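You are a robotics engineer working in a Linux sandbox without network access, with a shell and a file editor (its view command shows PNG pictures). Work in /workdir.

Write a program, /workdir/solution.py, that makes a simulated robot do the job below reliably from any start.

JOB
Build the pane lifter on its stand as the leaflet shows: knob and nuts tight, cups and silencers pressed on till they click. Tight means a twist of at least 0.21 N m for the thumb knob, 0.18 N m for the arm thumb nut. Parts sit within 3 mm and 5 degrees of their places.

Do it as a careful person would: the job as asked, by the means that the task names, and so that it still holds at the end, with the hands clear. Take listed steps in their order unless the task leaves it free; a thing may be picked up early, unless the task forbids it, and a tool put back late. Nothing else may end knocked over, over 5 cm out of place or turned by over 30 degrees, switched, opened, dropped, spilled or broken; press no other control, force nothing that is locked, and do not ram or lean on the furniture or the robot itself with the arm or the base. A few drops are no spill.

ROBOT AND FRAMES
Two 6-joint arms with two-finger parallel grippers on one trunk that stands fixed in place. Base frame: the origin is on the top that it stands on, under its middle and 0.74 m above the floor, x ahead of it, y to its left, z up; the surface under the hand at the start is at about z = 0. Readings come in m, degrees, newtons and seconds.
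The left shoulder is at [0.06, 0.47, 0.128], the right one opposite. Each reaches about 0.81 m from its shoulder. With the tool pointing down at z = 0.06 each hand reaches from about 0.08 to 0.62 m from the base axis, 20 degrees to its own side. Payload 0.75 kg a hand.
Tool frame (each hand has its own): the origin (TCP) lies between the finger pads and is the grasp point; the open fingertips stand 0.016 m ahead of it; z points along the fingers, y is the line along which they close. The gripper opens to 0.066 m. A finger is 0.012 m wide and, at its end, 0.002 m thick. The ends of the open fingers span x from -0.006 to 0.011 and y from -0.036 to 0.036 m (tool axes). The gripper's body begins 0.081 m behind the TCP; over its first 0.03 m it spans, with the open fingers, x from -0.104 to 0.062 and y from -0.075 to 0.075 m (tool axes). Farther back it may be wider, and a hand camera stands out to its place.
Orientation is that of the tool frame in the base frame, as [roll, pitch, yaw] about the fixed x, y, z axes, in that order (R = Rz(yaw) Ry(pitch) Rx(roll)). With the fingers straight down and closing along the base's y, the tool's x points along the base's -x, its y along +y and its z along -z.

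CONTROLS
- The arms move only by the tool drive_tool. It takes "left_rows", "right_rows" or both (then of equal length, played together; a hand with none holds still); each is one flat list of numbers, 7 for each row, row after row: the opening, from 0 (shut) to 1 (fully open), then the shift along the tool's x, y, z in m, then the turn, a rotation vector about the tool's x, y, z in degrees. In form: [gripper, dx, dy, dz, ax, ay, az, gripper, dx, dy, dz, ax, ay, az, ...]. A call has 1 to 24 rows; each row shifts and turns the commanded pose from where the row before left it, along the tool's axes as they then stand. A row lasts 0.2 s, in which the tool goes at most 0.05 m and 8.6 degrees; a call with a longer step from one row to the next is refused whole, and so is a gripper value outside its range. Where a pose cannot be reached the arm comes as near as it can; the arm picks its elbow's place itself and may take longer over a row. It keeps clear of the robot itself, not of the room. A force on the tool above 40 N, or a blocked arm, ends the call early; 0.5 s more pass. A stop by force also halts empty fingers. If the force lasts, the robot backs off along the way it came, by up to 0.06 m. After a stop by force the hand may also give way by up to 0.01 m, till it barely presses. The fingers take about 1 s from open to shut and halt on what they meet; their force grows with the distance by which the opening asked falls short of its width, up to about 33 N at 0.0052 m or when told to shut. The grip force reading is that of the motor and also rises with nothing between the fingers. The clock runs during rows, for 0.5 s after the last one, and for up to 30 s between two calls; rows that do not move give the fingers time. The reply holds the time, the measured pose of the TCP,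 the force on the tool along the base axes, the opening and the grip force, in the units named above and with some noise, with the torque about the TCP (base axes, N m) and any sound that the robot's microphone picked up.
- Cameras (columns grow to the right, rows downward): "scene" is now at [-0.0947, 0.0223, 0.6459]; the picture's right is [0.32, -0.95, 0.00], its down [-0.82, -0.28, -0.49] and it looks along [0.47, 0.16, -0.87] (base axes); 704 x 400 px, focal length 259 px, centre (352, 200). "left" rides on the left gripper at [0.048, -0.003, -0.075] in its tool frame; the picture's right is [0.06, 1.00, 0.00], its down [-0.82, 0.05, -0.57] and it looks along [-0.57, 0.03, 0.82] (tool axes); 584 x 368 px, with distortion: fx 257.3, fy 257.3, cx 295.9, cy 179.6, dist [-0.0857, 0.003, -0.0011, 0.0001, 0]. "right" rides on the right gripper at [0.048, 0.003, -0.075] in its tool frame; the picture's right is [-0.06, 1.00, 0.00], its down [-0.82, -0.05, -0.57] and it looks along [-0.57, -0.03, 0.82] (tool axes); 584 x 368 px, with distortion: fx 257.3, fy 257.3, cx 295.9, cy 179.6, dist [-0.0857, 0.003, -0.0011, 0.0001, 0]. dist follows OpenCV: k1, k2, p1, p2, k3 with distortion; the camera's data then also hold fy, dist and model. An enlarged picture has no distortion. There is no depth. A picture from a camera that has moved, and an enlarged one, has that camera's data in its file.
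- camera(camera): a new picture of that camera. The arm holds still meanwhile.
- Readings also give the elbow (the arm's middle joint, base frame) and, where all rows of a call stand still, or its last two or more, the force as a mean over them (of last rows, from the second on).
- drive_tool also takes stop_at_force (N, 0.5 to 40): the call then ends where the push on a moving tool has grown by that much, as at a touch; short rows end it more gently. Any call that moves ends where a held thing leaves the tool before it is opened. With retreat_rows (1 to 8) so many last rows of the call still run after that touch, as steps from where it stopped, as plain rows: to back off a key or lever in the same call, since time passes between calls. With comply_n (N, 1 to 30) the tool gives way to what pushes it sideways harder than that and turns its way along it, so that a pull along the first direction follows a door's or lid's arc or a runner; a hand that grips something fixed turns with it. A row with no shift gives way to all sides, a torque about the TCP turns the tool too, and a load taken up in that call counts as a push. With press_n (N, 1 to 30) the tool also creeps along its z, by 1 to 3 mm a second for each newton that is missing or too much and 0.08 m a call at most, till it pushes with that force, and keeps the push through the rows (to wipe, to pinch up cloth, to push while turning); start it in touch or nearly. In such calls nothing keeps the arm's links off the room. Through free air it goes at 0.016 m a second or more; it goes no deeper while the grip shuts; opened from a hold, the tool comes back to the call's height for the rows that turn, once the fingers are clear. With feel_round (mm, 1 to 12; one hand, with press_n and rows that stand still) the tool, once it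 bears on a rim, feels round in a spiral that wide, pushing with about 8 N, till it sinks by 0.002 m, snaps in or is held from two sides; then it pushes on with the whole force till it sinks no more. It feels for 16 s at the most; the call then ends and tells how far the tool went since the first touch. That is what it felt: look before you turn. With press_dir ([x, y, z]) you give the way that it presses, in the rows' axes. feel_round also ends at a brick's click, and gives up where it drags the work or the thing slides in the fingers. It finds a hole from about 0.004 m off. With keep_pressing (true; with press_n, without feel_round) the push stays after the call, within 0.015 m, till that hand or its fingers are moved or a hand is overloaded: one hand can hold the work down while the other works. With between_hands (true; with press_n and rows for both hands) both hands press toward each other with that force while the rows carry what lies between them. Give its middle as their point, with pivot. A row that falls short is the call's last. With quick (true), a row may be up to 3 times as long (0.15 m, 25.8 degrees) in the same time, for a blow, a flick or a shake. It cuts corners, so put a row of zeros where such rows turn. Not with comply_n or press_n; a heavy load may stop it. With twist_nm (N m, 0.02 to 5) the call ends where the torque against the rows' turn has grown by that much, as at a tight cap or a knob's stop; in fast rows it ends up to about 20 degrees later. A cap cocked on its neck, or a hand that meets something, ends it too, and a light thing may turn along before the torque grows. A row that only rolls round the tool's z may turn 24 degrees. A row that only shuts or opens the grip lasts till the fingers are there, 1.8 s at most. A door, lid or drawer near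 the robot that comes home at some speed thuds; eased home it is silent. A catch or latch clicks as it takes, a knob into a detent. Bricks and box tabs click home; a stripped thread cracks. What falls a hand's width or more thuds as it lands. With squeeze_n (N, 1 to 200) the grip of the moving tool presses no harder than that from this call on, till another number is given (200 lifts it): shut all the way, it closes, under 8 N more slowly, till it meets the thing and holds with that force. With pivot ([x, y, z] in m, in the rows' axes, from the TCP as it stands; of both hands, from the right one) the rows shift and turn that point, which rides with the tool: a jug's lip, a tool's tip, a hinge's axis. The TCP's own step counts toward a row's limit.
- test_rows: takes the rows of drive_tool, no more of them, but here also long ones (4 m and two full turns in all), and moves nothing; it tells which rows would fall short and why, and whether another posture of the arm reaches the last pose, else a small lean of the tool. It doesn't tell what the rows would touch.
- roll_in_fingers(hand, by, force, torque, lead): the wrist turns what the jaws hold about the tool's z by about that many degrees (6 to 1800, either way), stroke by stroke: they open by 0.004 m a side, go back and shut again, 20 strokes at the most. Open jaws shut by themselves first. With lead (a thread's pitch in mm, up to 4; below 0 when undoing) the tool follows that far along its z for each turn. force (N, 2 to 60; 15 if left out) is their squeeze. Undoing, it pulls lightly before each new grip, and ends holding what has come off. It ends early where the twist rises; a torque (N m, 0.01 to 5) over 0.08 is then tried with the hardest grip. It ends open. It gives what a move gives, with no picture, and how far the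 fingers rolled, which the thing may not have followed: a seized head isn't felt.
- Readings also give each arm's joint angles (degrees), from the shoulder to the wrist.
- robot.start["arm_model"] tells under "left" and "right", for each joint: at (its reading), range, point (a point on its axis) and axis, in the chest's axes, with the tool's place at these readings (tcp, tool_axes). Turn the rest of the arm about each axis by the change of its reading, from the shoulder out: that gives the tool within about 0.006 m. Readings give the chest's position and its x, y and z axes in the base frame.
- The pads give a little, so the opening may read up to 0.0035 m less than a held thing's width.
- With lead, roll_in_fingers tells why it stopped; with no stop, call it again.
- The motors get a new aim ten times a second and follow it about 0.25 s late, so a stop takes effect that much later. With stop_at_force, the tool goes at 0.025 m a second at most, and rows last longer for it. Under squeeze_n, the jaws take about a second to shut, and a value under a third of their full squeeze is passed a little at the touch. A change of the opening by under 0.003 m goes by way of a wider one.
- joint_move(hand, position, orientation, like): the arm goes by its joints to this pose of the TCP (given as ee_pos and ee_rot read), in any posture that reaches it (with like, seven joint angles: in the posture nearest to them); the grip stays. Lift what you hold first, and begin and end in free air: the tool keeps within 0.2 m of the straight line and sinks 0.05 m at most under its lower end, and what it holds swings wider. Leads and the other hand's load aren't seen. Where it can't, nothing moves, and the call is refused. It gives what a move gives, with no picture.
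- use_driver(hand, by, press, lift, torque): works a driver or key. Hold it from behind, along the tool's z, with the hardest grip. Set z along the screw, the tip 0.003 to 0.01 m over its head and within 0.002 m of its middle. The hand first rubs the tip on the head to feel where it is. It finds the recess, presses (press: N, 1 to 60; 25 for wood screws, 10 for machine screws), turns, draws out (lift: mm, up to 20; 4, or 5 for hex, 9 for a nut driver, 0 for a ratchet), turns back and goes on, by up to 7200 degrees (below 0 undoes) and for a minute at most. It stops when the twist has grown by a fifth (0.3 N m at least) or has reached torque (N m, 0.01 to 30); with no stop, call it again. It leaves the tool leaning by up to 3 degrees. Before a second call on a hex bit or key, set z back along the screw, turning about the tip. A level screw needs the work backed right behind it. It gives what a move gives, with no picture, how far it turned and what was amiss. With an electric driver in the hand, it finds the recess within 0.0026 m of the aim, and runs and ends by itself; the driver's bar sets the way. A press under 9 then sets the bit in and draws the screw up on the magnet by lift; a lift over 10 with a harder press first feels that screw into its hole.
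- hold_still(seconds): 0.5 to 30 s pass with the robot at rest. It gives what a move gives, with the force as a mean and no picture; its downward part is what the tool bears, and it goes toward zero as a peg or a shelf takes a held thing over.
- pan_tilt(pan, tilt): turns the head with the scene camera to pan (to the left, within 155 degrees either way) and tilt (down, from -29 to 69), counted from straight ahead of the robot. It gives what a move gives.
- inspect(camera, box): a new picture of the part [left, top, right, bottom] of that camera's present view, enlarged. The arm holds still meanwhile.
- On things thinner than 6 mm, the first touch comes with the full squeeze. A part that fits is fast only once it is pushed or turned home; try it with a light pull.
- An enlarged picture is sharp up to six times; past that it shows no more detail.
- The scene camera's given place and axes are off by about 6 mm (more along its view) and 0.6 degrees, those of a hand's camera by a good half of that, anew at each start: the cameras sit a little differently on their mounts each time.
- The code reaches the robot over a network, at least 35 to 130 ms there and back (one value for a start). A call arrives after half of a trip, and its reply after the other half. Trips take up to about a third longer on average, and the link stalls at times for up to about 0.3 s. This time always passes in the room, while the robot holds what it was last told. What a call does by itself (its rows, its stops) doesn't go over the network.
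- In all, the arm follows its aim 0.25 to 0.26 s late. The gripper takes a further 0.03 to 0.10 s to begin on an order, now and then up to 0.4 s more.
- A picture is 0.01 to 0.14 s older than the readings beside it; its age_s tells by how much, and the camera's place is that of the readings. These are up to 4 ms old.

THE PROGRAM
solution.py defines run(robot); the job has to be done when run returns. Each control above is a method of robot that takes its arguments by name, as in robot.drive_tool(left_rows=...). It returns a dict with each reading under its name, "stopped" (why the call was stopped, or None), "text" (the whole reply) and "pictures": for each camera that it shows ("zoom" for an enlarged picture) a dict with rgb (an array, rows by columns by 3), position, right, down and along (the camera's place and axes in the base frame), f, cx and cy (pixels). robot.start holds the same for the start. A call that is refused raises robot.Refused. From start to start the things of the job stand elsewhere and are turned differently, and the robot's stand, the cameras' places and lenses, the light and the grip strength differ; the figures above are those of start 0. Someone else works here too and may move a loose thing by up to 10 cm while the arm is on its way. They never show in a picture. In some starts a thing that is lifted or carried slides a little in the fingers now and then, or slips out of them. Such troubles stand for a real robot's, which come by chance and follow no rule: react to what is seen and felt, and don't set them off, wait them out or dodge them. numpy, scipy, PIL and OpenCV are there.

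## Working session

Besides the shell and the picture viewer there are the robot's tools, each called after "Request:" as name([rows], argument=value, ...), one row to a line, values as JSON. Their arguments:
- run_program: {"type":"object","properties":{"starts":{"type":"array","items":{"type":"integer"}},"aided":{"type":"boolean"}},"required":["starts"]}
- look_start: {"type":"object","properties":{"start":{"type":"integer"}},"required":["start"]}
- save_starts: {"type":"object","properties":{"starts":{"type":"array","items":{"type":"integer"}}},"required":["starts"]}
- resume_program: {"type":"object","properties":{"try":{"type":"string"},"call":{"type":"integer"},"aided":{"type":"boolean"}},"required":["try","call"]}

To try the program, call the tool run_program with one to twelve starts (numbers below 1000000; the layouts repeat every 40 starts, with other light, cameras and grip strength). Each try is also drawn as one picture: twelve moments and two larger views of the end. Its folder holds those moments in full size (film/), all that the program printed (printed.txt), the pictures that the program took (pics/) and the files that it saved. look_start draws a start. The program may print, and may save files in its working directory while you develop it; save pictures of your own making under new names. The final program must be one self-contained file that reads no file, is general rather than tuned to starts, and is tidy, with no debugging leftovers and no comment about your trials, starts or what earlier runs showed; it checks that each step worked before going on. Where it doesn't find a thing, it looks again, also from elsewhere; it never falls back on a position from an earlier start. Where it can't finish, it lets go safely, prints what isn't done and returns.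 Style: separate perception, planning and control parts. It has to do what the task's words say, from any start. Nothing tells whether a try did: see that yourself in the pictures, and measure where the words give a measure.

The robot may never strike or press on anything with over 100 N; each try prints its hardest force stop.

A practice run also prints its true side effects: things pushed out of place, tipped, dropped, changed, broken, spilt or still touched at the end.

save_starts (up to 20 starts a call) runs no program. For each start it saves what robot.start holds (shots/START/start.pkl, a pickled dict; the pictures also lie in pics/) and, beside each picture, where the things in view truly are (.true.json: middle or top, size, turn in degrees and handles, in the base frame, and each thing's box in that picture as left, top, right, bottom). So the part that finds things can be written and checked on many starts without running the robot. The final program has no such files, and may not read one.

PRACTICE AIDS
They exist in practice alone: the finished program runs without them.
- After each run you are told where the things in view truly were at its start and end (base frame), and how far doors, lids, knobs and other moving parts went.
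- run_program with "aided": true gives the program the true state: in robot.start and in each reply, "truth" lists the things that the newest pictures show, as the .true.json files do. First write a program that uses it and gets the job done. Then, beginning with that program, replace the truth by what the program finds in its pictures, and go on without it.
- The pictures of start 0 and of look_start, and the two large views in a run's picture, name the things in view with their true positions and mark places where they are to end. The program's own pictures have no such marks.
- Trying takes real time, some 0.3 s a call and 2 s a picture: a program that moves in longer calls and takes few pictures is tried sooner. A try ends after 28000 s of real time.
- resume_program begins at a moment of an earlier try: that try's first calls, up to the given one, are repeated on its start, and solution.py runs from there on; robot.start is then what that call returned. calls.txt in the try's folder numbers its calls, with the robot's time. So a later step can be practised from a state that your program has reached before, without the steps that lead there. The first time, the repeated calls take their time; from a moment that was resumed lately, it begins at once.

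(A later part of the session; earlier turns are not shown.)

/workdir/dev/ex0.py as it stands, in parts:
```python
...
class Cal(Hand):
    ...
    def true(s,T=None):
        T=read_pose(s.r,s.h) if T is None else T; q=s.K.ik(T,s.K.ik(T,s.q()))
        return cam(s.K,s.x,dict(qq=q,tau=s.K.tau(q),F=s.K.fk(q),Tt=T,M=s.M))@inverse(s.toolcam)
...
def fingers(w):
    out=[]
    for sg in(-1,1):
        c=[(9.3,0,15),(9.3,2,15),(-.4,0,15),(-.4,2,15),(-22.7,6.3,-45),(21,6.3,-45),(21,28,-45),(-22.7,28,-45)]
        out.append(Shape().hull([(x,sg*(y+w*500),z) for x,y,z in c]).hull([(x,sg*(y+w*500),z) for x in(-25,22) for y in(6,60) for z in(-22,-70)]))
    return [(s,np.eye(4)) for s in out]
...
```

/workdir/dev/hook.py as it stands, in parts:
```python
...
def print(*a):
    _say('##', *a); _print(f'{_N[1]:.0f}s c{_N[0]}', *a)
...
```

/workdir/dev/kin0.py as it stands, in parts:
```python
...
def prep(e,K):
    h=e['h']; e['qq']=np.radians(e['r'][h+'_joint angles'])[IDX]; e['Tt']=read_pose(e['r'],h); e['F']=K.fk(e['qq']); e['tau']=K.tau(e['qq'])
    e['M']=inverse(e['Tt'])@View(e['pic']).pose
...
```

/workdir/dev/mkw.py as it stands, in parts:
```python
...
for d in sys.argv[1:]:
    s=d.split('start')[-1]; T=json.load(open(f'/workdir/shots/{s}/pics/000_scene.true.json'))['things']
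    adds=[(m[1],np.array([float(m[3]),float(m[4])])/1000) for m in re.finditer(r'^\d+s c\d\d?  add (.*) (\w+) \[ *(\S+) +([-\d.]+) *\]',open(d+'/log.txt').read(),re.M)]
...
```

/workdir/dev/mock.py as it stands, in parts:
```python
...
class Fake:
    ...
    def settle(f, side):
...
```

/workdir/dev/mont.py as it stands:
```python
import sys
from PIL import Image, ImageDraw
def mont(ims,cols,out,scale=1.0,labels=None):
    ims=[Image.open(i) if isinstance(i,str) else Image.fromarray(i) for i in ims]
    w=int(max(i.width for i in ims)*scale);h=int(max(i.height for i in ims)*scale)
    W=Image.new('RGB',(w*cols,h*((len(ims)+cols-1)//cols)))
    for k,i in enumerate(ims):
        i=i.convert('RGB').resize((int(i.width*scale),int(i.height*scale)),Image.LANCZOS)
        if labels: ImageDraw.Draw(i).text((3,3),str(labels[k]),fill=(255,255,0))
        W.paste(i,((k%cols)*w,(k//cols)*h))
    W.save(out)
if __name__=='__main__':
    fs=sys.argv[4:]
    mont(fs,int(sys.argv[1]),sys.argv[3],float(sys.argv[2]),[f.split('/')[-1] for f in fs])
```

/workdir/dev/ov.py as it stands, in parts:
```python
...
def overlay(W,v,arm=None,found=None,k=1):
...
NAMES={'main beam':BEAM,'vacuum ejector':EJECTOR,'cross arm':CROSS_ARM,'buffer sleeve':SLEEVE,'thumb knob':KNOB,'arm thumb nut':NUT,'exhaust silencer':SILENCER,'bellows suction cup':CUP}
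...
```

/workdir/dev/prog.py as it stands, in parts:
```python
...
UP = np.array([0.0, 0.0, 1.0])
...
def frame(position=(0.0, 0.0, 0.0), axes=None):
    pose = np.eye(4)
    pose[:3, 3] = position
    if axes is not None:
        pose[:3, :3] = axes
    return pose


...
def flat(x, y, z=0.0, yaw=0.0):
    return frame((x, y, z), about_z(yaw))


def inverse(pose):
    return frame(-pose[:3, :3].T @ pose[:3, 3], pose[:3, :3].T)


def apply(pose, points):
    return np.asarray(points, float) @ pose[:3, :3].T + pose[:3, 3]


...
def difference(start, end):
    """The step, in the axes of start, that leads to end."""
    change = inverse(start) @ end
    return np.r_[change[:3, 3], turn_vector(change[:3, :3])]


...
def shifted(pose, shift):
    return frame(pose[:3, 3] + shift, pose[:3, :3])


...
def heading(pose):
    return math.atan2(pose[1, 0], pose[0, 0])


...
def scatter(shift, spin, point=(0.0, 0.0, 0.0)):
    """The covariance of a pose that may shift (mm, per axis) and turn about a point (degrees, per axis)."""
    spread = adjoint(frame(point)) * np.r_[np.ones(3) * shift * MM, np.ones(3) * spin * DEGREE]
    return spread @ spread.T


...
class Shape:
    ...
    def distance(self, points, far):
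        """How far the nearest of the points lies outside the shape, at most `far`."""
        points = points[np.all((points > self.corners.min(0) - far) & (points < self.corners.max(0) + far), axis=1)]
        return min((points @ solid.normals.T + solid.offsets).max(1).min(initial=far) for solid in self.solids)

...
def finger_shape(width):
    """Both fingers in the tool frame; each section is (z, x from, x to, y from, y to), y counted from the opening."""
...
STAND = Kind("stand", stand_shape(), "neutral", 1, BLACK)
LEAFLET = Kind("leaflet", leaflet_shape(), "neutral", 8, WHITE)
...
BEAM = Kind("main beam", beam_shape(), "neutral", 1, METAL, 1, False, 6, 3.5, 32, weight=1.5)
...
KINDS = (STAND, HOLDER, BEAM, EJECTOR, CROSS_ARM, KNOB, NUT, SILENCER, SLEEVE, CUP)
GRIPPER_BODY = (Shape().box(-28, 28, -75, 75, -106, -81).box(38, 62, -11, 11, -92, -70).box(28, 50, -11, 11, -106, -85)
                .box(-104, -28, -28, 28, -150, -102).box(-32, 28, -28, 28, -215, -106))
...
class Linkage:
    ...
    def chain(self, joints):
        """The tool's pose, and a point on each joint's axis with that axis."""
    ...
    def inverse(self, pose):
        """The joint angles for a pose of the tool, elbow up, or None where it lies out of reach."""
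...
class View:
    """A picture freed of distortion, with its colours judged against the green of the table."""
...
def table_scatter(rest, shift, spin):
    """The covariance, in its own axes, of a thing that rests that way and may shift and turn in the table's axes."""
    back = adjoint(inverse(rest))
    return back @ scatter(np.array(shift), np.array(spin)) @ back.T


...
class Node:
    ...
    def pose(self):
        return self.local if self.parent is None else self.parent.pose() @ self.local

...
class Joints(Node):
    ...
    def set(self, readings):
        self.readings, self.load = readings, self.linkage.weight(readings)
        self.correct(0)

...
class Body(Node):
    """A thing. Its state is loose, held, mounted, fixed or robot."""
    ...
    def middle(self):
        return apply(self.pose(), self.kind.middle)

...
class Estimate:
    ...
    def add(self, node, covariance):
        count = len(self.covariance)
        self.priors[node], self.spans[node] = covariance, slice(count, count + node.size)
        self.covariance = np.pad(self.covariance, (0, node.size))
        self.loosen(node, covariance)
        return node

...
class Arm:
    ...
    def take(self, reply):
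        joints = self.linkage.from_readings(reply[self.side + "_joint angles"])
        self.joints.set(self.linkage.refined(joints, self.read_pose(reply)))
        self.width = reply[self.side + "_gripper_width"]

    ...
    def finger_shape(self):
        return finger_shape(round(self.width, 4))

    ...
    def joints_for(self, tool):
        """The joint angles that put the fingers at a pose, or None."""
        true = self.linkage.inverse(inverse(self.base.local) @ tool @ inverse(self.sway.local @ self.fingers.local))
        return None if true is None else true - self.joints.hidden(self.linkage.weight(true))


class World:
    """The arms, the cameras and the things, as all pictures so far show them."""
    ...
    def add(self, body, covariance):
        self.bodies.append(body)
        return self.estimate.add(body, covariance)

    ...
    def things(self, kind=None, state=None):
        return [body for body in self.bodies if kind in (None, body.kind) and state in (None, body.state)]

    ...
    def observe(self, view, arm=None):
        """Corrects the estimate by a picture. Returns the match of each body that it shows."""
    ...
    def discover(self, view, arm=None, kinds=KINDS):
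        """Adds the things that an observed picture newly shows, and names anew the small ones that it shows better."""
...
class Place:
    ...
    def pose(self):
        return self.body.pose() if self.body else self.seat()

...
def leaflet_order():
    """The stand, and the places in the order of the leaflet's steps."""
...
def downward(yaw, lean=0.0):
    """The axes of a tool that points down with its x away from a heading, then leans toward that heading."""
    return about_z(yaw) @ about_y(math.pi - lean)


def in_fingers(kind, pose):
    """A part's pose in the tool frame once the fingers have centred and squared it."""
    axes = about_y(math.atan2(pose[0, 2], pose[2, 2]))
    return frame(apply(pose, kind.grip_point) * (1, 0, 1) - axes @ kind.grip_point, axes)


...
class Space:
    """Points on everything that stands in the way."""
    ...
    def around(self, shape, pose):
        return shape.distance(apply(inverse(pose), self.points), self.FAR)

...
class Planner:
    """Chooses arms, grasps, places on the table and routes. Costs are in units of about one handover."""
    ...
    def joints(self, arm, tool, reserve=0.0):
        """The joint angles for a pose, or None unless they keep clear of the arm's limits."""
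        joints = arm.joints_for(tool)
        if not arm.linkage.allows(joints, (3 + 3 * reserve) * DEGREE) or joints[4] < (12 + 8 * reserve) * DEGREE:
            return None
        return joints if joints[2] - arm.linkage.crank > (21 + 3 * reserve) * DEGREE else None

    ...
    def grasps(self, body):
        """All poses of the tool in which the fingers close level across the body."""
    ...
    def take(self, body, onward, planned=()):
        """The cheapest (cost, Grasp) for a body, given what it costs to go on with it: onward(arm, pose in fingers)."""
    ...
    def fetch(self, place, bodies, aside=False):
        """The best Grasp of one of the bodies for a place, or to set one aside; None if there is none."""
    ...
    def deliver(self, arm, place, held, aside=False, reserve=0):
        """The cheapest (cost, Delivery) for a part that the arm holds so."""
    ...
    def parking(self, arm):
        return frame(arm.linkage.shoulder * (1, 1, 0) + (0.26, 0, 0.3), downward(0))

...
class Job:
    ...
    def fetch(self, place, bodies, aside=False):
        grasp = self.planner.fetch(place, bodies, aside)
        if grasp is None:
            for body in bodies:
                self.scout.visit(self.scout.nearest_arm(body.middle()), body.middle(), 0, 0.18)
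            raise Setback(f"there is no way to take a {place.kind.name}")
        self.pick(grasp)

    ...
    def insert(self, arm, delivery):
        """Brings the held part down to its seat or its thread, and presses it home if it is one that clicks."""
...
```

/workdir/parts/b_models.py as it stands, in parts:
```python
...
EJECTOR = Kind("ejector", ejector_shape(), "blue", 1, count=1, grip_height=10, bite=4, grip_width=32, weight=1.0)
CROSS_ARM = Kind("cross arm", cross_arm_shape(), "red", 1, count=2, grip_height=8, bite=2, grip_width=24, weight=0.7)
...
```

View /tmp/m.png

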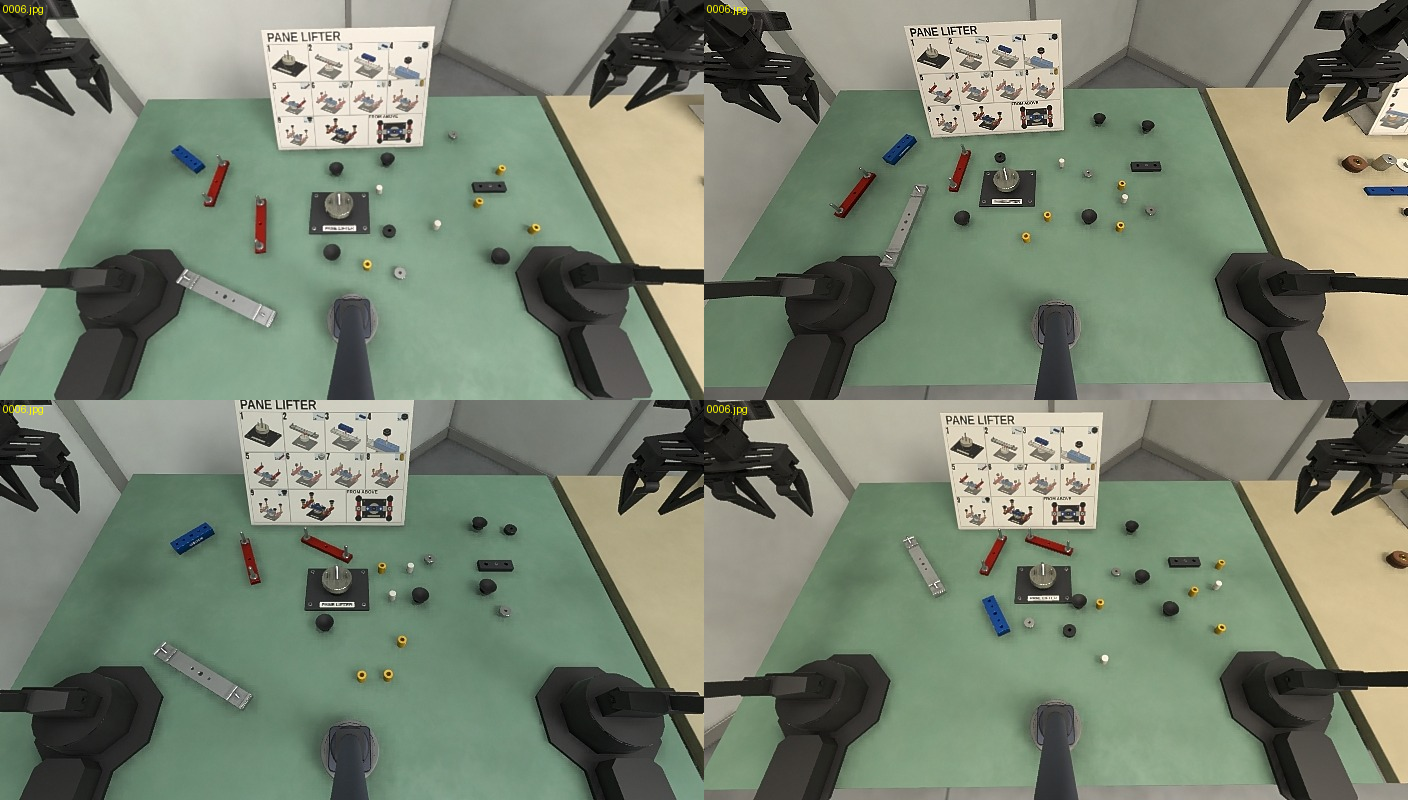

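```bash
cd /workdir/dev; cat > plan3.py <<'EOF'
import sys,pickle,time
exec(open('/workdir/dev/prog.py').read())
np.set_printoptions(precision=1, suppress=True, linewidth=250)
def world(s):
    W=World(pickle.load(open(f'/workdir/shots/{s}/start.pkl','rb')))
    for n,T,st,rest,sc in pickle.load(open(f'/workdir/dev/w{s}.pkl','rb')):
        b=W.add(Body([k for k in KINDS+(LEAFLET,) if k.name==n][0],None,T,st,rest),scatter(1,1)); b.score=sc
    stand,places=leaflet_order(); stand.body=W.things(STAND)[0]; P=Planner(W,places)
    for a in W.arms.values(): a.joints.set(a.joints_for(P.parking(a)))
    return W,P,places
if __name__=='__main__':
  for s in sys.argv[1].split(','):
    W,P,places=world(s); b=W.things(BEAM)[0]; a=W.arms['left']; sp=Space(W,b); print(s,'take',P.take(b,lambda a,h:0)[0])
    for tool in P.grasps(b):
        held=inverse(tool)@b.pose(); row=[]
        for rise in (0,0.045,0.07):
            T=shifted(tool,UP*rise); q=a.joints_for(T); sh,_,el,wr=a.linkage.chain(q)[1][:4]
            row.append('%s f%.0f g%.0f rob%.0f wr%.0f load%.0f ua%.0f'%('ok' if P.joints(a,T,1) is not None else 'J'+str(np.degrees(q).round()),1000*sp.around(finger_shape(0.044),T),1000*sp.around(GRIPPER_BODY,T),1000*(GRIPPER_BODY.distance(apply(inverse(T),sp.robot),.06)-sp.SHY),1000*(np.hypot(*(wr-sh)[:2])-0.135),1000*sp.around(b.kind.shape,T@held),1000*(b.kind.shape.distance(apply(inverse(T@held),np.linspace(sh,el,12)),.1)-.04)))
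        if tool[2,2]<-0.85: print('  ',' | '.join(row[::2]),'%.1f'%P.deliver(a,places[0],in_fingers(b.kind,held),False,1)[0])
EOF
OMP_NUM_THREADS=1 python3 plan3.py 1,9,10
```

```text
1 take inf
   ok f30 g30 rob28 wr66 load-4 ua60 | ok f30 g30 rob34 wr66 load12 ua27 0.3
   ok f30 g30 rob11 wr15 load-4 ua60 | ok f30 g30 rob20 wr15 load12 ua27 0.4
   ok f30 g30 rob34 wr117 load-4 ua60 | ok f30 g30 rob34 wr117 load12 ua27 0.3
   ok f30 g19 rob-7 wr-27 load-4 ua60 | ok f30 g30 rob7 wr-27 load12 ua27 1.3
   ok f30 g30 rob34 wr166 load-4 ua60 | ok f30 g30 rob34 wr166 load12 ua27 0.5
   ok f30 g24 rob-2 wr59 load-4 ua60 | ok f30 g25 rob-1 wr59 load12 ua27 0.3
   ok f30 g30 rob20 wr111 load-4 ua60 | ok f30 g30 rob34 wr111 load12 ua27 0.4
   ok f30 g4 rob-22 wr9 load-4 ua60 | ok f30 g6 rob-20 wr9 load12 ua27 0.3
   J[ -99.    7.  131.    7.   71. -170.] f30 g30 rob34 wr160 load-4 ua60 | ok f30 g30 rob34 wr160 load12 ua27 1.3
   ok f30 g-16 rob-42 wr-32 load-4 ua60 | ok f30 g-8 rob-34 wr-32 load12 ua27 0.5
9 take inf
   ok f30 g30 rob34 wr78 load0 ua60 | ok f30 g30 rob34 wr78 load19 ua41 0.3
   ok f30 g30 rob16 wr27 load-0 ua60 | ok f30 g30 rob30 wr27 load19 ua41 0.4
   ok f30 g30 rob34 wr130 load0 ua60 | ok f30 g30 rob34 wr130 load19 ua41 0.3
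   ok f30 g23 rob-3 wr-18 load0 ua60 | ok f30 g30 rob10 wr-18 load19 ua41 1.3
   ok f30 g30 rob34 wr180 load-0 ua60 | ok f30 g30 rob34 wr180 load19 ua35 0.5
   ok f30 g30 rob8 wr71 load0 ua60 | ok f30 g30 rob9 wr71 load19 ua41 0.3
   ok f30 g30 rob30 wr124 load0 ua60 | ok f30 g30 rob34 wr124 load19 ua41 0.4
   ok f30 g6 rob-20 wr20 load0 ua60 | ok f30 g14 rob-12 wr20 load19 ua41 0.3
   J[-18.   9. 128.  -6.  72. 171.] f30 g30 rob34 wr174 load-0 ua60 | J[-18.  -0. 124.  -6.  86. 170.] f30 g30 rob34 wr174 load19 ua36 1.3
   ok f30 g-13 rob-39 wr-23 load0 ua60 | ok f30 g-6 rob-32 wr-23 load19 ua41 0.5
10 take 0.07499999999999994
   ok f30 g28 rob2 wr51 load30 ua60 | ok f30 g30 rob12 wr51 load30 ua60 0.3
   ok f30 g30 rob17 wr86 load30 ua60 | ok f30 g30 rob27 wr86 load30 ua60 0.4
   ok f30 g22 rob-4 wr28 load30 ua60 | ok f30 g28 rob2 wr28 load30 ua60 0.3
   ok f30 g30 rob25 wr125 load30 ua60 | ok f30 g30 rob33 wr125 load30 ua60 1.3
   ok f19 g16 rob-10 wr21 load30 ua60 | ok f30 g23 rob-3 wr21 load30 ua60 0.5
   ok f30 g30 rob6 wr55 load30 ua60 | ok f30 g30 rob16 wr55 load30 ua60 0.3
   ok f30 g25 rob-1 wr30 load30 ua60 | ok f30 g30 rob6 wr30 load30 ua60 0.4
   ok f30 g30 rob20 wr91 load30 ua60 | ok f30 g30 rob27 wr91 load30 ua60 0.3
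   ok f22 g16 rob-10 wr21 load30 ua60 | ok f30 g23 rob-3 wr21 load30 ua60 1.3
   ok f30 g30 rob25 wr130 load30 ua60 | ok f30 g30 rob34 wr130 load30 ua60 0.5
```

```bash
cd /workdir; for s in 10 3 12; do echo == $s; grep -n "beam\|forget\|PICK\|PUT" runs/036_start$s/log.txt | head -12 | cut -c1-150; done; grep -A3 "c66 ##" runs/036_start10/log.txt | cut -c1-150; cd dev;  OMP_NUM_THREADS=1 python3 - <<'EOF'
from plan3 import *
for s in (10,3,12):
    W,P,places=world(s); b=W.things(BEAM)[0]; print(s,P.take(b,lambda a,h:0)[0], P.fetch(places[0],[b]) is not None)
EOF
cd ..; sed -n '/c830/,/c884/p' runs/036_start7/log.txt | grep -v reach | cut -c1-170
```

```text
== 10
6:10s c6  add main beam upright [127.9 301.9]
41:74s c40 PICK sleeve upright right [378.2 -75.8  11.8] lean 0  cpu 17
45:95s c52 PUT upright [ 140. -200.]
51:109s c66 ## Setback: there is no way to take a main beam
53:119s c69 ## Setback: there is no way to take a main beam
55:123s c72 ## Setback: there is no way to take a main beam
57:126s c75 ## Setback: there is no way to take a main beam
59:129s c78 ## Setback: there is no way to take a main beam
61:133s c81 ## Setback: there is no way to take a main beam
63:136s c84 ## Setback: there is no way to take a main beam
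65:139s c87 ## Setback: there is no way to take a main beam
67:143s c90 ## Setback: there is no way to take a main beam
== 3
6:10s c6  add main beam upright [145.5 277.4]
36:51s c30  forget silencer loose [245.9 -56.4  19.6]
53:81s c52 PICK suction cup upright left [386.5 202.8  21. ] lean 0  cpu 24
58:118s c67 PUT upright [220. 200.]
64:137s c82 PICK sleeve upright right [349.9 -41.   11.9] lean 0  cpu 36
68:159s c93 PUT upright [ 220. -240.]
74:172s c107 PICK thumb nut upright right [485.7 -21.1  11.3] lean 15  cpu 42
78:191s c119 PUT upright [ 140. -200.]
84:216s c136  forget silencer loose [238.5 -54.7  19.6]
86:216s c136 ## Setback: there is no way to take a main beam
99:233s c153  forget silencer loose [238.5 -53.8  19.6]
101:233s c153 ## Setback: there is no way to take a main beam
== 12
6:10s c6  add main beam upright [ 98. 242.]
29:26s c16  forget thumb nut loose [ 316.4 -100.9   11.4]
33:35s c19  forget thumb nut loose [ 395.1 -168.1   11.4]
37:39s c21  forget silencer loose [ 253.  -371.3   19.5]
38:39s c21  forget silencer loose [ 300.9 -354.8   19.6]
40:47s c24  forget suction cup loose [ 465.2 -342.6   21.2]
41:47s c24  forget suction cup loose [ 312.9 -284.3   21.2]
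45:54s c27  forget sleeve loose [220.9 -42.2  11.9]
46:54s c27  forget sleeve loose [138.2   7.8  11.9]
47:54s c27  forget sleeve loose [108.8 -85.9  12. ]
53:60s c29  forget suction cup loose [ 490.2 -322.4   21.2]
59:81s c37  forget cross arm loose [344.4 250.6   5.8]
109s c66 ## Setback: there is no way to take a main beam
119s c69  look r F0.97 cup0.87 sle0.96 sle0.86 sil0.79 sle0.81 nut0.73 
119s c69 ## Setback: there is no way to take a main beam
123s c72  look r F0.97 cup0.87 sle1.00 cup0.79 sle0.97 sil0.79 sle0.93 
10 0.07499999999999994 True
3 0.5640734675266356 True
12 0.0020833333333331963 True
1234s c830  look r sle*0.83 bea^0.73 arm^0.74 sta0.90 eje^0.98 sil^0.98 nut^0.79 held [ 3.4  0.1 11.2] -32.0 rx-0.1 w16.2
1238s c834  look r F0.90 bea^0.77 arm^0.78 sta0.97 eje^1.00 sil^0.95 sle^0.98 
1238s c834 DONE near left sleeve aside 1.1 h 1.3 ang 0.6
1238s c834 PICK sleeve upright right [ 289.9 -110.3   12. ] lean 15  cpu 125
1248s c836  look r F0.99 cup0.92 sle0.78 cup0.86 
1248s c836 ## Setback: the way to the sleeve is not clear
1251s c839  look r F1.00 arm^0.78 cup0.92 cup0.96 sle0.93 
1251s c839 PICK sleeve upright right [ 289.9 -110.4   12. ] lean 15  cpu 132
1267s c842  look r F0.95 arm^0.88 cup0.97 cup0.84 sle0.93 cup0.90 
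1270s c846  look r F0.92 arm^0.85 sle0.95 
1275s c850 MOUNT far right sleeve right [421.3 -60.7  77.5]
1278s c852  look r sle*0.95 arm^0.90 bea^0.78 sta0.92 nut^0.78 sil^0.94 held [ 6.   0.1 12.2] -15.5 rx-0.0 w16.2
1280s c855  look r sle*0.89 arm^0.88 bea^0.73 sta0.92 nut^0.90 held [ 6.   0.2 12.2] -15.5 rx0.0 w16.2
1292s c869  lower 36.8 -> -2.0: 1.2/1.6 1.3/1.5 1.2/2.4 1.4/1.5 1.3/1.6 1.5/0.3 1.6/0.9 1.6/2.9 1.6/2.8 aside 1.8 h 1.7 ang 0.5 v [1.5 0.8] F [5.6, 4.5, 13.5]
1292s c869  entered sleeve aside 1.8 h 1.7 ang 0.5 v [1.5 0.8] st 0.885
1292s c870  look r sle*0.87 arm^0.73 bea^0.77 sta0.94 nut^0.80 held [ 6.2  0.2 12.2] -14.4 rx-0.2 w16.2
1296s c874  look r F0.98 arm^0.86 bea^0.75 sta0.86 sle^0.90 nut^0.89 
1296s c874 DONE far right sleeve aside 0.2 h 0.8 ang 0.6
1296s c874 ## Setback: there is no way to take a sleeve
1304s c877  look r F0.99 arm^0.86 bea^0.66 sta0.89 hol0.73 sil^0.96 sle^0.89 
1304s c877 ## Setback: there is no way to take a sleeve
1310s c880  look r F0.97 arm^0.82 bea^0.71 sta0.97 hol0.73 sil^0.92 eje^0.89 
1310s c880 ## Setback: there is no way to take a sleeve
1318s c883  look r F0.94 arm^0.85 sta0.95 bea^0.70 hol0.71 eje^0.79 sil^0.95 
1318s c883 ## Setback: there is no way to take a sleeve
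1324s c886  look r F0.99 sta0.93 arm^0.87 bea^0.61 eje^0.69 hol0.69 sil^0.94 
1324s c886 ## Setback: there is no way to take a sleeve
1331s c889  look r F0.98 bea^0.92 sta0.93 arm^0.91 eje^0.90 sil^0.86 sil^0.94 
1331s c889 ## Setback: there is no way to take a sleeve
1338s c892  look r F1.00 bea^0.93 sta0.86 arm^0.97 arm^0.87 eje^0.92 sil^0.85 
1338s c892 ## Setback: there is no way to take a sleeve
1345s c895  look r F0.97 bea^0.81 sta0.86 arm^0.96 arm^0.84 eje^0.93 sil^0.92 
1345s c895 ## Setback: there is no way to take a sleeve
1351s c898  look r F0.99 bea^0.96 sta0.94 arm^0.75 eje^0.88 sil^0.80 sil^0.92 
1351s c898 ## Setback: there is no way to take a sleeve
1358s c901  look r F0.99 bea^0.96 sta0.96 arm^0.76 eje^0.96 sil^0.92 kno^0.76 
1358s c901 ## Setback: there is no way to take a sleeve
1365s c904  look r F1.00 bea^1.00 sta0.88 arm^0.76 eje^1.00 sil^1.00 kno^0.77 
1365s c904 ## Setback: there is no way to take a sleeve
1372s c907  look r F0.97 arm^0.86 
1372s c907 ## Setback: there is no way to take a sleeve
1378s c910  look r F1.00 
1378s c910 ## Setback: there is no way to take a sleeve
1384s c913  look r F1.00 
1384s c913 ## Setback: there is no way to take a sleeve
1390s c916  look r F1.00 
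1390s c916 ## Setback: there is no way to take a sleeve
1396s c919  look r F1.00 
1396s c919 ## Setback: there is no way to take a sleeve
1402s c922  look r F1.00 
1402s c922 ## Stopping: the near right sleeve would not go on
1412s c924 ## Not done: near right sleeve, far left cup, near left cup, far right cup, near right cup
```

```bash
cd /workdir; cat > dev/calls.py <<'EOF'
import pickle,re,json,glob,numpy as np
def calls(d):
    f=open(d+'/calls.pkl','rb'); out=[]
    while True:
        try: out.append(pickle.load(f))
        except EOFError: return out
EOF
python3 - <<'EOF'
import sys; sys.path.insert(0,'dev')
from calls import *
np.set_printoptions(precision=0,suppress=True,linewidth=200)
for s in (1,2,3,4,5,6,7,9,10,12):
    d=f'runs/036_start{s}'; C=calls(d); T=json.load(open(f'shots/{s}/pics/000_scene.true.json'))['things']
    out=[]
    for m in re.finditer(r'c(\d+) PICK .* upright (\w+) \[ *(\S+) +(\S+) .*lean 0 ',open(d+'/log.txt').read()):
        c,side,p=int(m[1]),m[2],np.array([float(m[3]),float(m[4])])
        g=next((x for x in C[c:c+22] if x[1]=='drive_tool' and side+'_rows' in x[2] and len(x[2][side+'_rows'])==7 and x[2][side+'_rows'][0]==0),None)
        if not g: continue
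        r=np.array(g[3][side+'_ee_pos'])*1000
        t=min(T,key=lambda t:np.hypot(*(np.array(t['centre'][:2])*1000-r[:2]))); t=np.array(t['centre'][:2])*1000
        if np.hypot(*(t-r[:2]))<45: out.append(f"{side[0]} w{p-t} r{r[:2]-t}")
    print(s,' '.join(out[:9]))
EOF
```

```text
1 r w[ 6. -1.] r[6. 1.]
2 l w[-5.  4.] r[-4.  2.] l w[-6.  2.] r[-7. -1.] l w[-5.  6.] r[ 0. -2.] r w[0. 4.] r[ 2. -1.] l w[-6.  5.] r[ 2. -0.] l w[-6.  4.] r[0. 4.] r w[-1.  2.] r[ 1. -2.] l w[-4.  3.] r[-5.  1.] l w[-2.  3.] r[-1.  2.]
3 l w[-26.   1.] r[-3. -1.] r w[-25.   0.] r[0. 3.]
4 l w[-3.  2.] r[-1.  1.] l w[-2.  4.] r[-0.  2.] r w[-6.  2.] r[-1.  2.] l w[-2.  5.] r[-1.  1.] l w[-3.  3.] r[-2. -3.] r w[-5.  3.] r[-1.  2.] r w[-5.  2.] r[-3.  2.] r w[-6.  3.] r[1. 3.] r w[-5.  2.] r[0. 2.]
5 l w[ 2. 17.] r[0. 1.] r w[ 6. 15.] r[ 2. -5.] l w[ 2. 14.] r[-4.  0.] l w[-3. 16.] r[ 1. -2.] l w[ 6. 15.] r[1. 2.] l w[-2. 14.] r[ 0. -3.] l w[ 6. 11.] r[-0.  1.] l w[ 6. 13.] r[-0.  1.] l w[ 3. 12.] r[-3.  3.]
6 l w[-4.  6.] r[2. 5.] l w[-6.  2.] r[4. 2.] l w[-2.  1.] r[-1.  2.] l w[-6.  4.] r[5. 0.] l w[-3.  2.] r[4. 4.] l w[-9.  6.] r[3. 2.] l w[-5.  5.] r[9. 0.] l w[-5.  2.] r[2. 4.] r w[-13.   3.] r[1. 4.]
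7 r w[-1.  4.] r[-5.  2.] l w[-2.  6.] r[3. 2.] l w[-1.  5.] r[3. 6.] l w[-0.  4.] r[7. 5.] l w[-0.  5.] r[0. 4.] l w[-1.  4.] r[5. 5.] r w[-0.  4.] r[0. 4.] r w[0. 3.] r[2. 1.] r w[0. 3.] r[2. 3.]
9 l w[-21.   8.] r[-5.  3.]
10 r w[-38.   2.] r[ 3. -4.]
12 l w[-47.  -4.] r[-5.  1.]
```

```bash
cd /workdir; ls runs/036_start12/pics | sed -n '5,30p' | tr '\n' ' '; cat runs/036_start12/pics/002_*.json | head -c 700; echo; python3 - <<'EOF'
import sys; sys.path.insert(0,'dev')
from calls import *
C=calls('runs/036_start12'); print([ (c[0],c[1][:4]) for c in C[:45]]); print(C[6][3].keys()); print(C[6][3]['text'][:500])
EOF
```

```text
000_scene.json 000_scene.png 007_scene.json 007_scene.png 008_zoom.json 008_zoom.png 009_zoom.json 009_zoom.png 010_zoom.json 010_zoom.png 011_zoom.json 011_zoom.png 012_zoom.json 012_zoom.png 013_zoom.json 013_zoom.png 016_right.json 016_right.png 019_right.json 019_right.png 023_right.json 023_right.png 026_right.json 026_right.png 030_right.json 030_right.png 
[(0, 'star'), (1, 'join'), (2, 'driv'), (3, 'join'), (4, 'driv'), (5, 'pan_'), (6, 'came'), (7, 'insp'), (8, 'insp'), (9, 'insp'), (10, 'insp'), (11, 'insp'), (12, 'insp'), (13, 'driv'), (14, 'came'), (15, 'driv'), (16, 'came'), (17, 'driv'), (18, 'driv'), (19, 'came'), (20, 'driv'), (21, 'came'), (22, 'driv'), (23, 'driv'), (24, 'came'), (25, 'driv'), (26, 'driv'), (27, 'came'), (28, 'driv'), (29, 'came'), (30, 'driv'), (31, 'driv'), (32, 'came'), (33, 'driv'), (34, 'came'), (35, 'driv'), (36, 'driv'), (37, 'came'), (38, 'driv'), (39, 'pan_'), (40, 'came'), (41, 'insp'), (42, 'insp'), (43, 'insp'), (44, 'insp')]
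dict_keys(['stopped', 'text', 'taken'])
takencat: 'runs/036_start12/pics/002_*.json': No such file or directory
```

```bash
cd /workdir; cat runs/036_start12/pics/016_right.json | tr -d ' \n' | head -c 900; echo;  cat runs/036_start12/pics/008_zoom.json | tr -d ' \n' | head -c 700; echo; cat dev/ov.py | head -50; python3 - <<'EOF'
import pickle
S=pickle.load(open('/workdir/shots/12/start.pkl','rb')); print({k:(v if k!='rgb' else v.shape) for k,v in S['pictures']['right'].items()})
EOF
```

```text
{"position":[0.2478,-0.1058,0.1933],"right":[-0.8591,0.5114,0.02],"down":[0.3047,0.4796,0.8228],"along":[0.4113,0.713,-0.5679],"f":257.3,"cx":295.9,"cy":179.6,"fy":257.3,"dist":[-0.0857,0.003,-0.0011,0.0001,0],"model":"radial","age_s":0.115}
{"position":[-0.0878,-0.0001,0.6483],"right":[-0.0004,-1.0,0.0],"down":[-0.8488,0.0004,-0.5287],"along":[0.5287,-0.0002,-0.8488],"f":796.8,"cx":722.1,"cy":283.6,"age_s":0.086}
import sys,pickle,time,json,glob; sys.path.insert(0,'/workdir/dev')
from prog import *
from mont import mont
np.set_printoptions(precision=1,suppress=True,linewidth=200)
def overlay(W,v,arm=None,found=None,k=1):
    im=cv2.resize(v.rgb,None,fx=k,fy=k,interpolation=cv2.INTER_CUBIC); cam=arm.camera if arm else W.scene; C=inverse(cam.pose())
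    items=[(b,Matcher(v,b.kind.shape,W.screens(arm,[b]))) for b in W.bodies]+([(arm.fingers,Matcher(v,arm.finger_shape()))] if arm else [])
    for b,m in items:
        u=m.samples(C@b.pose(),4)[1]
        ok=found is None or b in found
        for x in u: im[int((x[1]+.5)*k),int((x[0]+.5)*k)]=(255,0,255) if ok else (0,255,255)
        if len(u) and isinstance(b,Body) and b.state!='robot':
            p=(u.mean(0)*k+[12,-8]).astype(int); t=b.kind.name.split()[-1][:3]+('' if b.rest=='upright' else '-'+b.rest[:2])+(' %.2f'%found[b].quality if found and b in found else '')
            cv2.putText(im,t,tuple(p.tolist()),cv2.FONT_HERSHEY_SIMPLEX,.35,(255,255,0),1)
    return im
NAMES={'main beam':BEAM,'vacuum ejector':EJECTOR,'cross arm':CROSS_ARM,'buffer sleeve':SLEEVE,'thumb knob':KNOB,'arm thumb nut':NUT,'exhaust silencer':SILENCER,'bellows suction cup':CUP}
def score(W,truth):
    out=[]; used=set(); errs=[]
    for t in truth:
        k=NAMES.get(t['name'])
        if k is None: continue
        c=np.array(t['centre']); bs=[b for b in W.things(state='loose') if np.linalg.norm((b.middle()-c)[:2])<.025]
        if not bs: out.append(f"miss {k.name} {c[:2]*1000}"); continue
        b=min(bs,key=lambda b:np.linalg.norm(b.middle()-c)); used.add(b)
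        if b.kind is not k or (b.rest!='upright')!=(t['tilt']>30): out.append(f"wrong {k.name}->{b.kind.name},{b.rest} {b.score:.2f} {c[:2]*1000}")
        else: errs.append(np.linalg.norm((b.middle()-c)[:2])*1000)
    out+=[f'false {b.kind.name},{b.rest} {b.score:.2f} {b.middle()[:2]*1000}' for b in W.things(state='loose') if b not in used]
    return f'n{len(errs)} err {np.mean(errs):.1f}/{np.max(errs):.1f} minscore {min(b.score for b in used):.2f} '+'; '.join(out)
{'position': array([ 0.2584, -0.1728,  0.3269]), 'right': array([ 0.0549,  0.9984, -0.0104]), 'down': array([ 0.8209, -0.0392,  0.5697]), 'along': array([ 0.5684, -0.0398, -0.8218]), 'f': 257.3, 'cx': 295.9, 'cy': 179.6, 'fy': 257.3, 'dist': array([-0.0857,  0.003 , -0.0011,  0.0001,  0.    ]), 'model': 'radial', 'age_s': 0.096, 'rgb': (368, 584, 3)}
```

```bash
cd /workdir/dev; cat > rep.py <<'EOF'
"""replays the scan and calibration of a full run"""
from ov import *
from calls import calls
import os,re
def pictures(d):
    for f in sorted(glob.glob(d+'/pics/*.json')):
        if os.path.basename(f).startswith('000'): continue
        p=json.load(open(f)); p={k:(np.array(v) if isinstance(v,list) else v) for k,v in p.items()}
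        p['rgb']=cv2.imread(f[:-4]+'png')[...,::-1].copy(); yield p
def truth(s): return json.load(open(f'/workdir/shots/{s}/pics/000_scene.true.json'))['things']
def replay(d,n=10,show=(),prep=None):
    C=calls(d); S=dict(C[0][3]); S['pictures']={k:{a:np.array(b) if isinstance(b,list) else b for a,b in json.load(open(f'{d}/pics/000_{k}.json')).items()} for k in('left','right')}
    W=World(S); P=pictures(d); k=0; ims=[]; W.forgot=0; fg=W.forget
    def forget(b): W.forgot+=1; fg(b)
    W.forget=forget
    if prep: prep(W)
    for i,name,a,r in C[1:]:
        if name in('camera','inspect'):
            v=View(next(P)); arm=W.arms.get(a['camera']); f=W.observe(v,arm)
            if name=='camera' and not arm:
                for kinds in ([LEAFLET],[STAND],[BEAM,EJECTOR,CROSS_ARM]): W.discover(v,kinds=kinds)
            else: W.discover(v,arm)
            if i in show: ims.append(overlay(W,v,arm,f))
            k+=arm is not None
            if k==n: break
        else:
            for arm in W.arms.values(): arm.take(r)
    W.kept=list(W.history); W.settle()
    return W,ims
def errs(W,T):
    E=[]
    for t in T:
        bs=W.things(NAMES[t['name']]); c=np.array(t['centre'][:2])
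        if bs:
            e=min((b.middle()[:2]-c for b in bs),key=np.linalg.norm)
            if np.linalg.norm(e)<.06: E.append(e*1000)
    E=np.array(E); return f'n{len(E)} mean {E.mean(0)} sd {E.std(0)} forgot {W.forgot} bodies {len(W.things(state="loose"))}'
def arms(W):
    for a in W.arms.values(): print('   ',a.side[0],np.degrees(a.joints.errors[:6]),np.degrees(a.joints.errors[7:11])*10,'base',difference(flat(*a.linkage.shoulder),a.base.local@flat(*a.linkage.shoulder))*([1000]*3+[57.3]*3),'fing',difference(np.eye(4),a.fingers.local)[:3]*1000,'cam',difference(a.mount,a.camera.local)*([1000]*3+[57.3]*3))
def pin(W,T):
    """ties the bodies to their true places"""
    E=W.estimate
    for t in T:
        c=np.array(t['centre'][:2]); bs=W.things(NAMES[t['name']])
        if not bs or t['tilt']: continue
        b=min(bs,key=lambda b:np.linalg.norm(b.middle()[:2]-c))
        if np.linalg.norm(b.middle()[:2]-c)<.06 and b.rest=='upright':
            b.local=flat(*c,0,heading(b.local)); E.priors[b]=table_scatter(np.eye(4),(.4,.4,.1),(.1,.1,15))
    for _ in range(2): W.history=W.kept; W.settle()
if __name__=='__main__':
    for s in sys.argv[1].split(','):
        W,_=replay(f'/workdir/runs/036_start{s}'); T=truth(s); print(s,errs(W,T)); arms(W)
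        if len(sys.argv)>2:
            pin(W,T); print('  pinned',errs(W,T)); arms(W)
            for a in W.arms.values():
                o=[]
                for x,y in((.2,.25),(.4,.4),(.5,.2),(.3,0),(.15,0)):
                    R=frame((x,y*np.sign(a.linkage.shoulder[1]),.03),downward(0)); o.append((a.tool(a.linkage.inverse(R))-R)[:3,3]*1000)
                print('     tip',*o)
EOF
export OMP_NUM_THREADS=1; (python3 rep.py 10,3,5 1 > /tmp/a.txt &  python3 rep.py 12,2,9 1 > /tmp/b.txt; wait); cat /tmp/a.txt /tmp/b.txt
```

```text
10 n16 mean [-38.1   3.1] sd [2.7 1.2] forgot 0 bodies 17
    l [-0.8 -0.5  0.5  0.2  0.6  1.9] [ 0.2 -0.2  0.1 -1.2] base [-27.1   4.6  -0.2  -0.1   0.2  -0. ] fing [0.1 0.7 0.5] cam [-1.2 -2.9 -1.1  0.2  0.2 -0.1]
    r [ 2.6 -1.  -1.6  0.5 -0.5  1.7] [ 1.   0.1  0.8 -1. ] base [-22.2 -10.7  -8.7  -0.4  -0.3   0.1] fing [-0.8  0.5  0.2] cam [ 0.8  1.3 -2.1  0.1  0.3  0.3]
  pinned n16 mean [-0.1  0. ] sd [0.9 0.7] forgot 0 bodies 17
    l [-0.1  0.2  0.9  0.2 -0.2  2.1] [-0.3 -0.3  0.6  0.3] base [ 4.5 -0.7  3.9 -0.1  0.1 -0. ] fing [0.  0.7 0.5] cam [-1.2 -2.9 -1.   0.1  0.1 -0.1]
    r [ 0.1 -1.3 -0.4  1.3 -1.4 -1.7] [ 0.8  0.1  0.7 -0.4] base [-2.4 -1.3 -5.4 -0.3  0.1  0. ] fing [-0.5 -1.  -0.1] cam [-0.8  1.2 -2.5  0.1  0.4  0.3]
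     tip [1.4 4.2 0.1] [-0.6  0.5 -0.7] [ 1.   1.1 -0.4] [2.2 2.5 0.4] [3.  3.6 0.6]
     tip [-0.2  7.  -0.4] [5.8 3.  0.9] [2.  5.6 0.7] [-3.1  6.5  0.1] [-5.2  6.2  0.3]
3 n15 mean [-25.1   0.7] sd [1.  0.6] forgot 1 bodies 16
    l [-1.4 -0.5  0.5  0.8 -0.3  1.1] [ 0.9  0.1  0.9 -1.9] base [-10.5   2.6   0.4   0.1  -0.   -0. ] fing [-1.5 -2.5  0.4] cam [ 1.   1.  -3.7 -0.   0.2  0.2]
    r [ 0.9 -0.7  0.5 -1.6  0.7 -5.2] [ 0.1 -0.3  0.5 -1.6] base [-17.6  -0.2  -0.4  -0.2   0.4   0. ] fing [-1.2  1.1  0.8] cam [-3.1  0.8 -4.9  0.   0.1 -0.1]
  pinned n15 mean [-0.1  0. ] sd [0.8 0.4] forgot 1 bodies 16
    l [-1.6  1.   0.3  1.2 -1.   0.9] [-0.3 -0.1  1.9 -1.7] base [12.5  5.9  3.9  0.1  0.2 -0. ] fing [-1.8 -2.2  0.2] cam [ 1.2  1.4 -3.7 -0.1  0.1  0.1]
    r [ 0.7 -0.8  0.4 -1.6  0.9 -5.2] [ 0.1 -0.7  0.9 -2.7] base [ 5.8  0.1 -0.3 -0.3  0.5  0. ] fing [-1.3  1.1  1.2] cam [-3.1  0.6 -4.6  0.   0.1 -0.1]
     tip [10.   1.  -1.9] [12.7 -3.3 -3.6] [ 8.5 -6.4 -5.9] [ 3.8 -2.3 -5.5] [ 3.8  1.1 -4.6]
     tip [ 5.2 -2.9 -1.5] [ 2.9 -0.4 -1.1] [ 3.3 -0.2 -1.2] [ 4.1 -1.5 -0.7] [ 5.1 -2.2 -0.1]
5 n16 mean [ 5.3 13.9] sd [3.7 1.5] forgot 0 bodies 17
    l [-0.2  2.2 -1.7  3.5  1.9  3.2] [-2.9 -0.6  2.8  0. ] base [-3.9 11.9 -5.9 -0.1  0.1 -0. ] fing [-1.4 -0.4  0.2] cam [-2.   2.7 -4.6  0.1 -0.  -0.1]
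    r [ 1.4  1.4 -1.7 -2.8 -1.4 -1.8] [ 0.  -0.6  1.1 -6.3] base [ 3.3 11.7 -2.3  0.3  0.   0. ] fing [ 0.5 -0.8  0.4] cam [ 2.8  0.6  2.4 -0.1 -0.2 -0. ]
  pinned n16 mean [-0.  0.] sd [0.7 0.9] forgot 0 bodies 17
    l [-1.1  2.7 -1.9  3.6  2.3  3.2] [-3.3 -1.   5.9  0.1] base [-1.6  1.2 -8.4 -0.4 -0.1 -0. ] fing [-1.5 -0.3 -0.3] cam [-1.9  3.  -4.9  0.2 -0.  -0.2]
    r [ 0.6  1.7 -2.3 -2.8 -0.6 -1.8] [  0.1  -0.7   2.2 -11.9] base [-8.5  0.3 -5.8  0.6 -0.1  0. ] fing [ 0.5 -0.8  0.4] cam [ 2.8  0.6  2.4 -0.1 -0.2 -0. ]
     tip [ 6.2 -1.8 -4.9] [ 5.7  2.1 -4.4] [ 3.7 -0.4  4.5] [ 2.6 -2.   6.3] [ 2.5 -3.7  3.3]
     tip [ 3.7 12.3 -1.5] [ 7.6 -0.1 -4.8] [ 3.5  3.8 -5.5] [-0.2  9.4 -3.9] [-2.7 13.1 -3.3]
12 n12 mean [-41.8  -3.3] sd [ 8.1 12.4] forgot 11 bodies 19
    l [-4.6 -0.   1.3  4.4  0.8  1.8] [-1.4 -0.2  1.5 -0.9] base [-18.7  -0.6   8.    0.4   0.1  -0.1] fing [-1.9 -1.4 -0. ] cam [-2.1 -2.4 -2.1  0.4  0.   0.1]
    r [ 1.9 -0.2  0.9  4.   1.8  0.2] [-0.3  0.1 -0.1  0.2] base [-2.6  0.8 -2.2 -0.3 -0.6  0. ] fing [-1.6  0.5  0.2] cam [-0.6  3.7  1.  -0.9 -0.3 -0.2]
  pinned n13 mean [-0.9 -1.7] sd [3.3 4.7] forgot 11 bodies 19
    l [-3.3  1.5 -0.5  6.3  2.6  1.6] [-3.4 -0.7  4.  -0.8] base [11.4 -1.5  2.1 -0.4  1.6 -0.1] fing [-2.3 -0.5  1. ] cam [-1.1 -2.2 -1.   0.6  0.1  0.1]
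    r [ -3.5   9.8 -10.    4.9   9.2  -4.9] [-10.6  -1.2   3.9   3.3] base [-14.8   2.9 -24.8  -0.6  -0.3  -0.1] fing [ 0.1 -1.  -0.1] cam [-2.   2.9 -0.1 -0.6 -0.4 -0.2]
     tip [10.1  0.9  1. ] [ 7.2 -4.8 -3. ] [ 3.6 -9.4  5.9] [ 0.9 -4.7 14.2] [ 2.7 -1.7 14.8]
     tip [  4.7  23.6 -15. ] [14.8 -1.9 -8.3] [ 7.6 -4.9 12.8] [ 7.3  5.8 11.7] [ 4.1 18.1  2.3]
2 n16 mean [-4.4  2.8] sd [2.3 1.3] forgot 0 bodies 17
    l [ 0.4  0.2  0.5  0.4  0.1 -0.3] [-0.4 -0.1  0.1  0.2] base [-5.  -0.7  2.   0.3  0.   0. ] fing [-0.5  0.4 -0.3] cam [ 0.8  0.4  1.7 -0.2  0.  -0.2]
    r [-0.  -0.5  0.5  1.5 -1.1  1.6] [-0.3 -0.3  0.  -0.7] base [-2.5 -0.7  3.4 -0.5  0.5  0. ] fing [-1.1 -0.9  1.2] cam [ 2.5 -1.8 -4.7 -0.3 -0.1 -0.1]
  pinned n16 mean [-0. -0.] sd [0.5 0.6] forgot 0 bodies 17
    l [-0.1  0.1  0.5  0.4  0.2 -0.3] [-0.3 -0.2  0.2  0.5] base [ 3.3 -1.3  1.6  0.3  0.1 -0. ] fing [-0.5  0.4 -0.5] cam [ 0.9  0.6  1.6 -0.1 -0.  -0.3]
    r [-0.5 -0.9  0.4  1.5 -0.9  1.6] [-0.1 -0.2  0.5 -0.3] base [-2.  -0.5  1.7 -0.6  0.6 -0. ] fing [-1.2 -0.9  1.3] cam [ 2.5 -1.8 -4.6 -0.3 -0.1 -0.1]
     tip [ 2.2  3.2 -0.8] [0.3 1.  0.1] [ 1.7  1.6 -0.3] [ 3.   2.2 -1.1] [ 3.7  2.6 -1.2]
     tip [-2.2  0.3 -0.5] [ 0.1 -0.8  0.2] [ 0.3 -0.4 -0.2] [-1.1  0.5  0.1] [-2.1  0.4  1. ]
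9 n16 mean [-17.3   7.1] sd [5.4 2.2] forgot 0 bodies 17
    l [-0.2  0.1 -0.   4.  -1.7 -0.8] [-0.3 -0.1  1.2 -0.4] base [-29.1  -2.3   0.2   0.5  -0.1  -0. ] fing [ 0.1 -0.6  0.2] cam [-4.6  2.  -6.8 -0.5 -0.1 -0.1]
    r [ 1.5  1.4 -0.1 -1.1 -2.3 -0.8] [-0.4 -0.8 -0.2 -1.8] base [-17.4  -1.    6.4  -0.1  -0.1   0. ] fing [-2.4  0.5  1.8] cam [-0.7 -3.7  3.7  0.  -0.3 -0. ]
  pinned n16 mean [-0.  0.] sd [1.2 0.7] forgot 0 bodies 17
    l [-1.3  0.2 -0.   4.  -1.7 -0.7] [-0.3 -0.1  1.7 -0.8] base [-3.8 -3.1  0.1  0.5 -0.1 -0. ] fing [ 0.  -0.6  0. ] cam [-4.5  2.1 -7.  -0.5 -0.1 -0.1]
    r [ 0.4  1.4 -0.2 -1.1 -2.1 -0.8] [-0.3 -1.  -0.4  0.3] base [-10.4  -2.    6.6  -0.1  -0.1   0. ] fing [-2.4  0.6  3.6] cam [-0.7 -4.8  5.2  0.  -0.3 -0. ]
     tip [ 3.2 -6.1 -1.5] [ 3.4 -1.2  0.5] [ 2.7 -5.  -0.2] [ 0.5 -8.1 -2.3] [-0.8 -9.  -2.9]
     tip [-2.4  4.9 -0.7] [ 0.7 -0.6 -1.5] [-0.7  2.4 -3.5] [-4.   5.5 -4.3] [-6.   6.5 -4.1]
```

```bash
cd /workdir; grep " look \|forget" runs/036_start12/log.txt | sed -n '8,26p' | cut -c1-120; python3 dev/mont.py 3 0.85 /tmp/m.png runs/036_start12/ov/00{06,14,16,19,21,24}.jpg
```

```text
20s c14  look r F0.98 arm0.58 eje0.67 bea0.57 
26s c16  forget thumb nut loose [ 316.4 -100.9   11.4]
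26s c16  look r F0.99 bea0.80 
35s c19  forget thumb nut loose [ 395.1 -168.1   11.4]
35s c19  look r F0.99 arm0.70 
39s c21  forget silencer loose [ 253.  -371.3   19.5]
39s c21  forget silencer loose [ 300.9 -354.8   19.6]
39s c21  look r F0.95 
47s c24  forget suction cup loose [ 465.2 -342.6   21.2]
47s c24  forget suction cup loose [ 312.9 -284.3   21.2]
47s c24  look r F1.00 
54s c27  forget sleeve loose [220.9 -42.2  11.9]
54s c27  forget sleeve loose [138.2   7.8  11.9]
54s c27  forget sleeve loose [108.8 -85.9  12. ]
54s c27  look l F0.98 eje0.96 hol0.50 
60s c29  forget suction cup loose [ 490.2 -322.4   21.2]
60s c29  look l F0.99 arm0.61 cup0.90 sle0.62 
70s c32  look l F1.00 sta0.54 arm0.58 arm0.92 
74s c34  look l F0.96 bea0.64 
```

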